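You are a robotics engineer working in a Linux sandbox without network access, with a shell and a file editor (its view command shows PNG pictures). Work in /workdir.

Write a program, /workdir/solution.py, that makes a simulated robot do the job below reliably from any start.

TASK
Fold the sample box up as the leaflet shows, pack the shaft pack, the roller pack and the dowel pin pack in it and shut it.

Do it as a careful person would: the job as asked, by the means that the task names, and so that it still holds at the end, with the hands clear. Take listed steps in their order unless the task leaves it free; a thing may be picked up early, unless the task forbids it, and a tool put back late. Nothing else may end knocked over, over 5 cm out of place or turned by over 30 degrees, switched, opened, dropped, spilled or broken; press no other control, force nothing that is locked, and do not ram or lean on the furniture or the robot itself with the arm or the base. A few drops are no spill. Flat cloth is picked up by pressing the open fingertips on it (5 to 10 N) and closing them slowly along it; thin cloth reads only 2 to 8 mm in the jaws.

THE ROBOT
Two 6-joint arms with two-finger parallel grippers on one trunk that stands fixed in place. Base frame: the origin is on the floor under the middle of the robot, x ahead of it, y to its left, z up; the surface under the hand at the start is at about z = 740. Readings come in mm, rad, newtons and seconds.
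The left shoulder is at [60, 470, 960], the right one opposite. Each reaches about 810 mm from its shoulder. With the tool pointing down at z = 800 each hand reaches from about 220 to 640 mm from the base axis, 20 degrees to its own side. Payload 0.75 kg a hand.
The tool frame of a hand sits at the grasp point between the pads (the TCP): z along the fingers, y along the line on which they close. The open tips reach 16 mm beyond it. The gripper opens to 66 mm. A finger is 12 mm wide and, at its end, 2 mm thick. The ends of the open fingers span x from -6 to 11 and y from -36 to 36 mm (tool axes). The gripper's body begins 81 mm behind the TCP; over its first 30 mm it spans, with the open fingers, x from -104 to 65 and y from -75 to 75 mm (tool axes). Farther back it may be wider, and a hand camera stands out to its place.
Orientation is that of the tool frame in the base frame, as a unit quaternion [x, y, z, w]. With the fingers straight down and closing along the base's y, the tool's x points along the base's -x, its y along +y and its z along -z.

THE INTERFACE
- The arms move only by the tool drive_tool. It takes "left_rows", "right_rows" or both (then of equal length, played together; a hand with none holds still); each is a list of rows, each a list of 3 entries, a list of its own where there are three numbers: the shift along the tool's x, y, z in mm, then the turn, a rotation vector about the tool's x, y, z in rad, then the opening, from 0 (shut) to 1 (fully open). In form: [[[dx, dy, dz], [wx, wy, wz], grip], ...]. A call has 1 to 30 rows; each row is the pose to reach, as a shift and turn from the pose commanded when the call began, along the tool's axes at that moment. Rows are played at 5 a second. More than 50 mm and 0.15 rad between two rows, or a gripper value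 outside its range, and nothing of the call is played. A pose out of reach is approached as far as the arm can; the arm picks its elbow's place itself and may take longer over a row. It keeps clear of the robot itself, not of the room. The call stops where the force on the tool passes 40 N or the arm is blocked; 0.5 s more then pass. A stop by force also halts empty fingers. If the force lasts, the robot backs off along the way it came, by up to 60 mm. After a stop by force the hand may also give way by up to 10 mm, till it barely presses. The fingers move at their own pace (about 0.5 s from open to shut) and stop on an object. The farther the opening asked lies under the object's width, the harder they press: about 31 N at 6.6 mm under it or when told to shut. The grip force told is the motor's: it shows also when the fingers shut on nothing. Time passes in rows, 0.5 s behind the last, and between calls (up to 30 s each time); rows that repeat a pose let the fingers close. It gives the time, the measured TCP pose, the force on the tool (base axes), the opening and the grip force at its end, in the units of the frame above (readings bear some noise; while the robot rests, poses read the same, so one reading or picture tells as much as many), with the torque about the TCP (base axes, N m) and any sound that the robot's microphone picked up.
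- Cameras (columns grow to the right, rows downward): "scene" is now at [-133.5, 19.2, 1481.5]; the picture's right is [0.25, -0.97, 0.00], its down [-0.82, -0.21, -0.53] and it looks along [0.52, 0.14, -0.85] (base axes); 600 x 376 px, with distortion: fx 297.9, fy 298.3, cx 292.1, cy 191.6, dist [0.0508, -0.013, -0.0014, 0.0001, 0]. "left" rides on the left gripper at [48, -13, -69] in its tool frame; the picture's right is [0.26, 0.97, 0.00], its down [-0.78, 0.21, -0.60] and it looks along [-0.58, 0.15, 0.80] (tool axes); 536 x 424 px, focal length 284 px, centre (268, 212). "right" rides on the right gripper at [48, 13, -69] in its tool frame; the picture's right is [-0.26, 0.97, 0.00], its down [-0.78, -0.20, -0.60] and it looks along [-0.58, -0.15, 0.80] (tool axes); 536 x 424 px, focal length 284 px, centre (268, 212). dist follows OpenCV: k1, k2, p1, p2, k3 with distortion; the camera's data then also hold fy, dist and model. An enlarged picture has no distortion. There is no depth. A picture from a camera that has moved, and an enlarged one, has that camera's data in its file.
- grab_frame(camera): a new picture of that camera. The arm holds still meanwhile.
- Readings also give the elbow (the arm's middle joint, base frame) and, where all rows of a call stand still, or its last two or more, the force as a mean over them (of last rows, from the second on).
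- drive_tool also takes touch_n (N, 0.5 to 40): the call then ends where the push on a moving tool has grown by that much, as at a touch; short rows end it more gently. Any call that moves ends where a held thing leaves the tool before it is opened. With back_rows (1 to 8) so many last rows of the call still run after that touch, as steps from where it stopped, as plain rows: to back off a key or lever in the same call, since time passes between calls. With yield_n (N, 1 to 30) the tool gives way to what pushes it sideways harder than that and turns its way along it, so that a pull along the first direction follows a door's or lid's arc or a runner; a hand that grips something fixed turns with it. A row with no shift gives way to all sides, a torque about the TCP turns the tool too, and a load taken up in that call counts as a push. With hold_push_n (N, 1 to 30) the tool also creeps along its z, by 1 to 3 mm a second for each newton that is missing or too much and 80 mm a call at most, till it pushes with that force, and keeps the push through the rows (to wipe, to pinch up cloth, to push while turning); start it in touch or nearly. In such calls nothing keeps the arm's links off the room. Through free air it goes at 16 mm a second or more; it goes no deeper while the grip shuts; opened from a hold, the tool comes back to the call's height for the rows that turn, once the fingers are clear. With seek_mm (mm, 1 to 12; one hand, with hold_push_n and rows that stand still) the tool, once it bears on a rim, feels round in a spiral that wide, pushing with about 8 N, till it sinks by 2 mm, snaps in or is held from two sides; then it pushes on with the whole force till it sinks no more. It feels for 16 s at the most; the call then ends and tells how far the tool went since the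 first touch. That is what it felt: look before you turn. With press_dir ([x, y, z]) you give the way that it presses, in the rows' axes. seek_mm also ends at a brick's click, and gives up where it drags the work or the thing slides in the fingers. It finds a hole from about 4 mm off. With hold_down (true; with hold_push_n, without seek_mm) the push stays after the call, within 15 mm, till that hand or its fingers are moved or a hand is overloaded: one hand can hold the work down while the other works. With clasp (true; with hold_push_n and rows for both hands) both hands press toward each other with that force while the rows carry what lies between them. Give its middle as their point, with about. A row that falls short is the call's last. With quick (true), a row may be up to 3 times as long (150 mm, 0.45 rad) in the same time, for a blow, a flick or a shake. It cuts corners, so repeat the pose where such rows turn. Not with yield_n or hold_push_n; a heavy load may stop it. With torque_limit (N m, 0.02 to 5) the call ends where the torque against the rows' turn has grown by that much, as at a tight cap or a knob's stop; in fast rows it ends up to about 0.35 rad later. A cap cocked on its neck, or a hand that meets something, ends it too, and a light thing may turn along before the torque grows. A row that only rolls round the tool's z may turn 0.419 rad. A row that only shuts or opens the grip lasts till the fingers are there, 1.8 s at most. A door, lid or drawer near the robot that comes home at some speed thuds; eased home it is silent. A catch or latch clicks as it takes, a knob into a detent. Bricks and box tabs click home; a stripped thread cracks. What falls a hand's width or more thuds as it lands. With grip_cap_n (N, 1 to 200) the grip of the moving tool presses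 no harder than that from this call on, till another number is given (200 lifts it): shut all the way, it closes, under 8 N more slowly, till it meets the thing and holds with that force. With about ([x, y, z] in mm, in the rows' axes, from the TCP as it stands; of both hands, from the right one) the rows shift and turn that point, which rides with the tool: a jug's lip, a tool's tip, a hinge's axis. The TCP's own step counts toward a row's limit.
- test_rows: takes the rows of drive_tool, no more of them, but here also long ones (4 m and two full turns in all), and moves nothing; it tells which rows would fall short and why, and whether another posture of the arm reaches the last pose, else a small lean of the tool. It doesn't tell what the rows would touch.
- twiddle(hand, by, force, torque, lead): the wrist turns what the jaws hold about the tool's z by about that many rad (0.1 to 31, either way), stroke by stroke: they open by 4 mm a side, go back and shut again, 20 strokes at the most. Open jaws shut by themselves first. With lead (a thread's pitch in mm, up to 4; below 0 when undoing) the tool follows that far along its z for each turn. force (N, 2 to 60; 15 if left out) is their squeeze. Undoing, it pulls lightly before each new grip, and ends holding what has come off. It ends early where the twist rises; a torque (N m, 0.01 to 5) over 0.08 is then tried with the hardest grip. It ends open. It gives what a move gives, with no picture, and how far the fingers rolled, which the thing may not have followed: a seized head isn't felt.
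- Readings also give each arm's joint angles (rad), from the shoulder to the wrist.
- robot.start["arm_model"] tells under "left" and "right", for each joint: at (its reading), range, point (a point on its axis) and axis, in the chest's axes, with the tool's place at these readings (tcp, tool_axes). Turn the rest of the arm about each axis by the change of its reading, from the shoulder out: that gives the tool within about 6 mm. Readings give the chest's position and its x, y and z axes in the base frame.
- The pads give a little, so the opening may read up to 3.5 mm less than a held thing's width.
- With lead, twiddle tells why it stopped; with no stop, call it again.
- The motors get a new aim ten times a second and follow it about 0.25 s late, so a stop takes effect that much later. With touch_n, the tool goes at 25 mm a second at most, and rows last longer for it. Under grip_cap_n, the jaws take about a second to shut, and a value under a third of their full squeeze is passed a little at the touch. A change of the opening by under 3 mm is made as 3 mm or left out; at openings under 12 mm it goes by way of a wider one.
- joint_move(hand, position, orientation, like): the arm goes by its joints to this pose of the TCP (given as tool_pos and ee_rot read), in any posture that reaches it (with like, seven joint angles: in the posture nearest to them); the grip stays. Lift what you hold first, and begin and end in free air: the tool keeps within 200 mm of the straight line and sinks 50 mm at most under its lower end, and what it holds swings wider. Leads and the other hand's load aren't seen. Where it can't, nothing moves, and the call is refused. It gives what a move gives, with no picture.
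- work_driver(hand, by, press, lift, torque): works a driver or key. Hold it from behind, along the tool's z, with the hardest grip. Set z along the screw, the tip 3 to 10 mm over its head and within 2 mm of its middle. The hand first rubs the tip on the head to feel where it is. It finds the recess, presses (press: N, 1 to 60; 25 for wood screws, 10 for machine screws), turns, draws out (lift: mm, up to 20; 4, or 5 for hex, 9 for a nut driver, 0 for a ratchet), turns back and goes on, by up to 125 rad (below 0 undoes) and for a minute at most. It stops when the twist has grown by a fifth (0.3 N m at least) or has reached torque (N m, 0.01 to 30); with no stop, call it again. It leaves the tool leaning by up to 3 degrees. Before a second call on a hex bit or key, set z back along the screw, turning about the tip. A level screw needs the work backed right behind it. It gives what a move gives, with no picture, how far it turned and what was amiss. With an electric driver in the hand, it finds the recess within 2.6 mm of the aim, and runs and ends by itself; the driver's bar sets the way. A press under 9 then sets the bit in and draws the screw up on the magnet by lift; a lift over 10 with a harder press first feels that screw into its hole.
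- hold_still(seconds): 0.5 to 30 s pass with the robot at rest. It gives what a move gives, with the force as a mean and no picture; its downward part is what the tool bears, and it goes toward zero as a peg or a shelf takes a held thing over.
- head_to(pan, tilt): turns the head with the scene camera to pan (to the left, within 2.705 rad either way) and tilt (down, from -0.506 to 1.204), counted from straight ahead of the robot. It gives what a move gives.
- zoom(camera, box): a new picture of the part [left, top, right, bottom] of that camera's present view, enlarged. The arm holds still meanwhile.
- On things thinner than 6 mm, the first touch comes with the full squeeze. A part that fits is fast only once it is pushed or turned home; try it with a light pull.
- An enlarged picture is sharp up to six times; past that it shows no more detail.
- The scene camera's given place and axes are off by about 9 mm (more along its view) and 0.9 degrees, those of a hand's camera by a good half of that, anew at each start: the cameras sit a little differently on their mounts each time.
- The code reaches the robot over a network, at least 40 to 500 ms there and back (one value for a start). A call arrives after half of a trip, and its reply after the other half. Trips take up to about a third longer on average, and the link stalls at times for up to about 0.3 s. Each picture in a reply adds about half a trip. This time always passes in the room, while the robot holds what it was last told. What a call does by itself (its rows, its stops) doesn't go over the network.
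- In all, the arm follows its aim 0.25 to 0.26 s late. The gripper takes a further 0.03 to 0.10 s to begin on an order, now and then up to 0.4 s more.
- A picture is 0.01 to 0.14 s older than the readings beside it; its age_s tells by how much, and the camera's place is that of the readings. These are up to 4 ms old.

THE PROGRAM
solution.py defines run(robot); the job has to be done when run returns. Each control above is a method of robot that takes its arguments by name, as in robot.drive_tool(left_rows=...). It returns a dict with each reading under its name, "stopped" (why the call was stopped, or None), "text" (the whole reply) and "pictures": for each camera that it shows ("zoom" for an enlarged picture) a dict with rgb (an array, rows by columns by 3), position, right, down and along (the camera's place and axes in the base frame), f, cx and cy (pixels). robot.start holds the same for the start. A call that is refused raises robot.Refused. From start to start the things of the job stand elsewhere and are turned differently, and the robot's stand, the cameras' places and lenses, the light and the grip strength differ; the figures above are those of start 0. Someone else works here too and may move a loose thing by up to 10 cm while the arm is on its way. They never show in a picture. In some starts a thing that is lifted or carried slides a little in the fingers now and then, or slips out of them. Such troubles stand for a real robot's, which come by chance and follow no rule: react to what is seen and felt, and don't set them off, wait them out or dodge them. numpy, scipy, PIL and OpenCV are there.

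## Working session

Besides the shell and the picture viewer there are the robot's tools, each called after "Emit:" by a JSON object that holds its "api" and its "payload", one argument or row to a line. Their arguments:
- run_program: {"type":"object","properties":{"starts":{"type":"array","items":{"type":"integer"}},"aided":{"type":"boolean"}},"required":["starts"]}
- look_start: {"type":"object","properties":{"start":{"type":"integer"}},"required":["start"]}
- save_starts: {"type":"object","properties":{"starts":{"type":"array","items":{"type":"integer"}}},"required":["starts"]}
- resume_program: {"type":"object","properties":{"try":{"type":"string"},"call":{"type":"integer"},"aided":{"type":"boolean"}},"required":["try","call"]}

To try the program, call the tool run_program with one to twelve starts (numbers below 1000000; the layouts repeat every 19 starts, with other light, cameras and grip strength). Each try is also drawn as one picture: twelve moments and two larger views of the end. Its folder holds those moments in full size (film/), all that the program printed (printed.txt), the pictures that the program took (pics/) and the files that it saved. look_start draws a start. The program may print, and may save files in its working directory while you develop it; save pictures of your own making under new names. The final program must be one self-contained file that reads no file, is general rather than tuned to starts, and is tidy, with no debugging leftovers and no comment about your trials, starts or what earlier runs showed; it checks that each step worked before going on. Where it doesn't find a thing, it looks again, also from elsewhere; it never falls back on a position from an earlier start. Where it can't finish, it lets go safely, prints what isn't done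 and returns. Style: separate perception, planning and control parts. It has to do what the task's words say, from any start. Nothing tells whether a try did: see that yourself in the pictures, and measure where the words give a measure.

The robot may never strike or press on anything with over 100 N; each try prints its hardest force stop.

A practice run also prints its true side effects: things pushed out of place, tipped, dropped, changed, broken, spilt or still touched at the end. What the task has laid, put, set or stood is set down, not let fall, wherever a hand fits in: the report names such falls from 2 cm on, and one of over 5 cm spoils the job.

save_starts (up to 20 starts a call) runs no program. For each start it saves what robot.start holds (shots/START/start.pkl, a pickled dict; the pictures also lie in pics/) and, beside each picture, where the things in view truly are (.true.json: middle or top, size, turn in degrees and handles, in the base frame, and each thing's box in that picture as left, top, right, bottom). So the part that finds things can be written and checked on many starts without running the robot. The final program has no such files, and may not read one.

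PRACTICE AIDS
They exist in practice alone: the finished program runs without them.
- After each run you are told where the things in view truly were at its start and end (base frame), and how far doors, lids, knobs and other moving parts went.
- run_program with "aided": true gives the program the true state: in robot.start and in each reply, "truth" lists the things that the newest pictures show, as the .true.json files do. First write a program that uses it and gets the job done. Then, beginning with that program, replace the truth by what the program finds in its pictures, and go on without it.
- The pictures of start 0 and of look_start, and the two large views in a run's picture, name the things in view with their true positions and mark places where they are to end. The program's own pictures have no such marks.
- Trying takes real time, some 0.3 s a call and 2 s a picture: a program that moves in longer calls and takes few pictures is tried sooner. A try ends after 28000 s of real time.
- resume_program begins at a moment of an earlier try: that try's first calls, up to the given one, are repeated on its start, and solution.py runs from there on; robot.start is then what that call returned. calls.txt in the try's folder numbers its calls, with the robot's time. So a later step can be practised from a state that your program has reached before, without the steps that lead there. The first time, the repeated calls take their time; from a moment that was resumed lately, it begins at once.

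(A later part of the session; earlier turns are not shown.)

```bash
cd /workdir && ls && wc -l src/*.py
```

```text
__pycache__
bak
blank_rect.png
cal14.pkl
cal7.pkl
devdraw.py
devutil.py
dr
dry.py
ed.py
exp.py
exp_data.py
exp_head.py
exp_lift.py
exp_lift2.py
exp_old18.py
exp_shut.py
exp_sides.py
exp_stop.py
geo.py
lg
m.png
mk
mont.py
mv_
pics
runs
shots
sm
solution.py
src
start0
t1.py
t10.py
t11.py
t12.py
t13.py
t14.py
t15.py
t16.py
t17.py
t18.py
t19.py
t2.py
t20.py
t21.py
t22.py
t3.py
t4.py
t5.py
t6.py
t7.py
t8.py
t9.py
   159 src/base.py
   196 src/control.py
   147 src/dev.py
   109 src/eyes.py
   335 src/hands.py
   301 src/job.py
   108 src/model.py
   297 src/plan.py
   240 src/room.py
   152 src/survey.py
   318 src/vision.py
  2362 total
```

```bash
cd /workdir && cat src/base.py src/model.py
```

```text
import contextlib
import itertools
import math
import re
import numpy as np
import cv2
from scipy.optimize import minimize
from scipy.spatial.transform import Rotation

TABLE = 740.0
TIP, OPEN = 16.0, 66.0
HANDS = ("left", "right")
UP = np.array([0.0, 0.0, 1.0])


def unit(v):
    v = np.asarray(v, float)
    return v / np.linalg.norm(v)


def pose(rotation=None, position=(0, 0, 0)):
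    T = np.eye(4)
    if rotation is not None:
        T[:3, :3] = rotation
    T[:3, 3] = position
    return T


def inv(T):
    return pose(T[:3, :3].T, -T[:3, :3].T @ T[:3, 3])


def apply(T, points):
    return np.asarray(points, float) @ T[:3, :3].T + T[:3, 3]


def rot(vector):
    return cv2.Rodrigues(np.asarray(vector, float))[0]


def rotvec(R):
    return Rotation.from_matrix(R).as_rotvec()


def turn(axis, degrees, about=(0, 0, 0)):
    R = rot(unit(axis) * math.radians(degrees))
    about = np.asarray(about, float)
    return pose(R, about - R @ about)


def shift(*vector):
    return pose(None, np.ravel(vector))


def blend(A, B, t):
    R = A[:3, :3] @ rot(t * rotvec(A[:3, :3].T @ B[:3, :3]))
    return pose(R, (1 - t) * A[:3, 3] + t * B[:3, 3])


def gap(A, B):
    return np.linalg.norm(A[:3, 3] - B[:3, 3]), np.linalg.norm(rotvec(A[:3, :3].T @ B[:3, :3]))


def heading(degrees):
    return np.array([math.cos(math.radians(degrees)), math.sin(math.radians(degrees)), 0.0])


def on_table(x, y, yaw):
    return pose(rot(UP * math.radians(yaw)), (x, y, TABLE))


def bearing(vector):
    return math.degrees(math.atan2(vector[1], vector[0]))


def yaw_of(T):
    return bearing(T[:, 0])


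def aim(azimuth, tilt, roll=0.0):
    """Tool axes: fingers lean by tilt from straight down toward azimuth; roll 0 has the camera underneath."""
    d = heading(azimuth)
    s, c = math.sin(math.radians(tilt)), math.cos(math.radians(tilt))
    z, x = d * s - UP * c, -d * c - UP * s
    return np.column_stack([x, np.cross(z, x), z]) @ rot([0, 0, math.radians(roll)])


def tool_at(point, R, tool_point=(0, 0, TIP)):
    return pose(R, np.asarray(point, float) - R @ np.asarray(tool_point, float))


SHOULDER = {"left": np.array([60.0, 470.0, 960.0]), "right": np.array([60.0, -470.0, 960.0])}
UPPER, FORE, WRIST, CRANK = 305.94, 300.0, 199.8, math.atan2(60, 300)
LIMITS = np.array([[-3.054, 3.054], [-1.815, 1.2217], [0.035, 3.106], [-3.054, 3.054], [-1.832, 2.199], [-3.054, 3.054]])
SIDE = {"left": -1.0, "right": 1.0}
X_AXIS, Y_AXIS = np.array([1.0, 0.0, 0.0]), np.array([0.0, 1.0, 0.0])


def joints_for(hand, T):
    """Elbow-up joint angles for a tool pose, or None where the wrist is out of reach."""
    w = T[:3, 3] - WRIST * T[:3, 2] - SHOULDER[hand]
    r, d = math.hypot(w[0], w[1]), np.linalg.norm(w)
    if not 80 < d < UPPER + FORE - 0.5:
        return None
    waist = math.atan2(w[1], w[0])
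    upper = math.atan2(r, w[2]) - math.acos((UPPER ** 2 + d * d - FORE ** 2) / (2 * UPPER * d))
    fore = math.atan2(r, w[2]) + math.acos((FORE ** 2 + d * d - UPPER ** 2) / (2 * FORE * d))
    M = (rot(UP * waist) @ rot(Y_AXIS * fore)).T @ T[:3, :3]
    pitch = math.acos(np.clip(M[2, 2], -1, 1))
    roll, twist = math.atan2(M[1, 2], M[0, 2]), math.atan2(M[2, 1], -M[2, 0])
    if abs(roll) > math.pi / 2 + 0.6:
        roll, pitch, twist = roll - math.copysign(math.pi, roll), -pitch, twist - math.copysign(math.pi, twist)
    s = SIDE[hand]
    return np.array([s * waist, upper - CRANK, fore - upper + CRANK, s * roll, pitch, s * twist])


def forward(hand, q):
    """The tool's pose, and a point and an axis for each joint."""
    s = SIDE[hand]
    R, p, points, axes = np.eye(3), SHOULDER[hand], [], []
    links = ((0, 0, 0), (59.5, 0, 300.0), (0, 0, FORE), (0, 0, 0), (0, 0, 0), (0, 0, WRIST))
    for angle, axis, link in zip(q, (UP * s, Y_AXIS, Y_AXIS, UP * s, Y_AXIS, UP * s), links):
        points.append(p)
        axes.append(R @ axis)
        R = R @ rot(axis * angle)
        p = p + R @ link
    return pose(R, p), np.array(points), np.array(axes)


def levers(hand, q, tool_point):
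    """Joint torques (N m) per newton along x, y and z at a point of the tool."""
    T, points, axes = forward(hand, q)
    return np.cross(axes, apply(T, tool_point) - points) / 1000


def stretch_of(hand, T):
    """Distance of the wrist from the shoulder."""
    return np.linalg.norm(T[:3, 3] - WRIST * T[:3, 2] - SHOULDER[hand])


def can_lift(hand, T):
    """Whether the shoulder is strong enough to raise the arm with a pack in the hand."""
    q = joints_for(hand, T)
    out = np.linalg.norm((T[:3, 3] - SHOULDER[hand])[:2])
    return q is not None and 616 * math.sin(q[1] + CRANK) + 353 * math.sin(q[1] + q[2]) + 0.45 * out < 1085


def finger_corners(side, opening):
    rings = ((16, -5, 7, 0, 2), (-39, -23, 25, 4, 27), (-56, -30, 31, 6, 30), (-81, -24, 24, 6, 30))
    return np.array([(x, side * (opening / 2 + y), z) for z, x0, x1, y0, y1 in rings for x in (x0, x1) for y in (y0, y1)], float)


def cuboid(x0, x1, y0, y1, z0, z1):
    return np.array([(x, y, z) for x in (x0, x1) for y in (y0, y1) for z in (z0, z1)], float)


HAND_BODY = [cuboid(-22, 22, -80, 80, -111, -81), cuboid(-30, 30, -28, 28, -215, -111), cuboid(-108, -25, -24, 24, -152, -92),
             cuboid(30, 66, -28, 28, -95, -55)]
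TRUNK_PLATE = cuboid(-60, 142, -600, 600, 890, 915)


CARD = 3.0
HALF_U, HALF_V, WALL = 96.5, 81.5, 53.0


class Panel:
    """A flat piece of the blank: outline (u, v) with a flag for each cut edge, and its crease."""

    def __init__(self, parent, crease, axis, outline, cut, mirror=(1, 1)):
        m = np.array(mirror, float)
        self.parent, self.outline, self.cut = parent, np.array(outline, float) * m, cut
        self.crease = np.append(np.array(crease, float) * m, CARD / 2)
        self.axis = np.append(np.array(axis, float) * m[::-1], 0.0)
        edges = np.roll(self.outline, -1, 0) - self.outline
        normals = np.column_stack([edges[:, 1], -edges[:, 0]]) / np.linalg.norm(edges, axis=1)[:, None]
        self.normals = normals * np.sign(normals[0] @ (self.outline[0] - self.outline.mean(0)))
        self.offsets = (self.normals * self.outline).sum(1)
        self.corners = np.array([(u, v, z) for z in (0, CARD) for u, v in self.outline])


def strip(u0, u1, v0, v1):
    return [(-u0, v0), (u0, v0), (u1, v1), (-u1, v1)]


def make_panels():
    """The box frame has u toward the right side and v toward the lid. Tray and back wall turn about their common crease."""
    panels = {
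        "base": Panel(None, (0, 81.5), (-1, 0), strip(96.5, 96.5, -81.5, 81.5), "...."),
        "front": Panel("base", (0, -81.5), (-1, 0), strip(98, 98, -81.5, -134.5), ".c.c"),
        "top": Panel("front", (0, -134.5), (-1, 0), strip(93.5, 93.5, -134.5, -141.5), ".c.c"),
        "inner": Panel("top", (0, -141.5), (-1, 0), [(-93.4, -141.5), (93.4, -141.5), (91, -192), (71, -192), (35, -192),
                                                    (-35, -192), (-71, -192), (-91, -192)], ".cc.c.cc"),
        "back": Panel(None, (0, 81.5), (1, 0), strip(96.5, 96.5, 81.5, 134.5), ".c.c"),
        "lid": Panel("back", (0, 134.5), (1, 0), strip(92.3, 92.3, 134.5, 287.5), "...."),
        "flap": Panel("lid", (0, 287.5), (1, 0), strip(87, 75.5, 287.5, 332.5), ".ccc"),
    }
    ear = [(99.7, 78.5), (147.6, 78.5), (147.6, 119), (138, 138.2), (99.7, 138.2)]
    wing = [(92.3, 141.7), (100.7, 143), (109, 148.2), (119.2, 158.6), (137, 190.5), (137, 263.6), (92.3, 280.8)]
    for tag, s in (("R", 1), ("L", -1)):
        panels["side" + tag] = Panel("base", (96.5, 0), (0, -1), [(96.5, -78.5), (149.5, -78.5), (149.5, 78.5), (96.5, 78.5)], ".c..", (s, 1))
        panels["earB" + tag] = Panel("side" + tag, (0, 78.5), (1, 0), ear, ".cccc", (s, 1))
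        panels["earF" + tag] = Panel("side" + tag, (0, 78.5), (1, 0), ear, ".cccc", (s, -1))
        panels["wing" + tag] = Panel("lid", (92.3, 0), (0, -1), wing, "cccccc.", (s, 1))
        panels["tab" + tag] = Panel("inner", (0, -192), (-1, 0), [(35.6, -192), (70.6, -192), (69, -195), (37.2, -195)], "..c.", (s, 1))
    return panels


PANELS = make_panels()
CREASES = [name for name in PANELS if not name.startswith("tab")]
EARS = [name for name in PANELS if name.startswith("ear")]
LOCKED = dict(front=89.6, top=79, inner=101, sideL=88.8, sideR=88.8, earFL=89.6, earFR=89.6)
# Shapes in which the front and the lid may come to rest.
FRONTS = [dict(front=f, top=t, inner=i) for f, t, i in ((0, 0, 8), (22, 2, 14), (45, 5, 15), (9, 9, 85), (20, 32, 85), (36, 32, 85), (52, 30, 82), (90, 79, 101))]
LIDS = [dict(back=b, lid=l) for b, l in ((0, 0), (23, 0), (45, 0), (45, 22), (50, 44), (70, 44), (88, 50), (88, 65), (88, 78), (88, 92))]
SLOTS = [((s * 34.8, v), (s * 71.5, v), (0, n)) for s in (1, -1) for v, n in ((-72.5, -1), (-77.0, 1))] + \
        [((s * u, -73.7), (s * u, -75.8), (s * n, 0)) for s in (1, -1) for u, n in ((34.8, 1), (71.5, -1))]


def fold(angles):
    """Pose of every panel in the box frame for the given crease angles (degrees, 0 is flat)."""
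    frames = {}
    for name, p in PANELS.items():
        T = np.eye(4) if p.parent is None else frames[p.parent]
        frames[name] = T @ turn(p.axis, angles[name], p.crease) if angles.get(name) else T
    return frames


def rim_samples(spacing=5.0):
    """Points along all edges: panel names, whether the edge is a cut one, places (u, v), directions along the edge and outward normals."""
    names, cuts, rows = [], [], []
    lines = [("base", True, np.array(a), np.array(b), np.array(n, float)) for a, b, n in SLOTS]
    for name, p in PANELS.items():
        lines += [(name, c == "c", *edge) for c, *edge in zip(p.cut, p.outline, np.roll(p.outline, -1, 0), p.normals)]
    for name, cut, a, b, normal in lines:
        count = max(1, round(np.linalg.norm(b - a) / spacing))
        names += [name] * count
        cuts += [cut] * count
        rows += [[a + t * (b - a), unit(b - a), normal] for t in (np.arange(count) + 0.5) / count]
    rows = np.pad(np.array(rows), ((0, 0), (0, 0), (0, 1)))
    return np.array(names), np.array(cuts), rows[:, 0], rows[:, 1], rows[:, 2]


RIM_PANEL, RIM_CUT, RIM_POINT, RIM_ALONG, RIM_OUT = rim_samples()
RIM_INDEX = np.array([list(PANELS).index(n) for n in RIM_PANEL])


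def hidden_by_card(eye, points, owners, frames):
    hidden = np.zeros(len(points), bool)
    for name, p in PANELS.items():
        back = inv(frames[name])
        e, q = apply(back, eye), apply(back, points)
        for level in (0.2, CARD - 0.2):
            t = (level - e[2]) / np.where(np.abs(q[:, 2] - e[2]) < 1e-6, 1e-6, q[:, 2] - e[2])
            hit = e[:2] + t[:, None] * (q[:, :2] - e[:2])
            inside = (hit @ p.normals.T < p.offsets + 0.3).all(1)
            hidden |= inside & (t > 0) & (t < 0.998) & (owners != name)
    return hidden


def card_distance(points, angles):
    """Distance of the nearest of these points (box frame) from the card."""
    least = np.inf
    for name, frame in fold(angles).items():
        p, q = PANELS[name], apply(inv(frame), points)
        beside, above = (q[:, :2] @ p.normals.T - p.offsets).max(1), np.abs(q[:, 2] - CARD / 2) - CARD / 2
        least = min(least, np.hypot(np.maximum(beside, 0), np.maximum(above, 0)).min())
    return least
```

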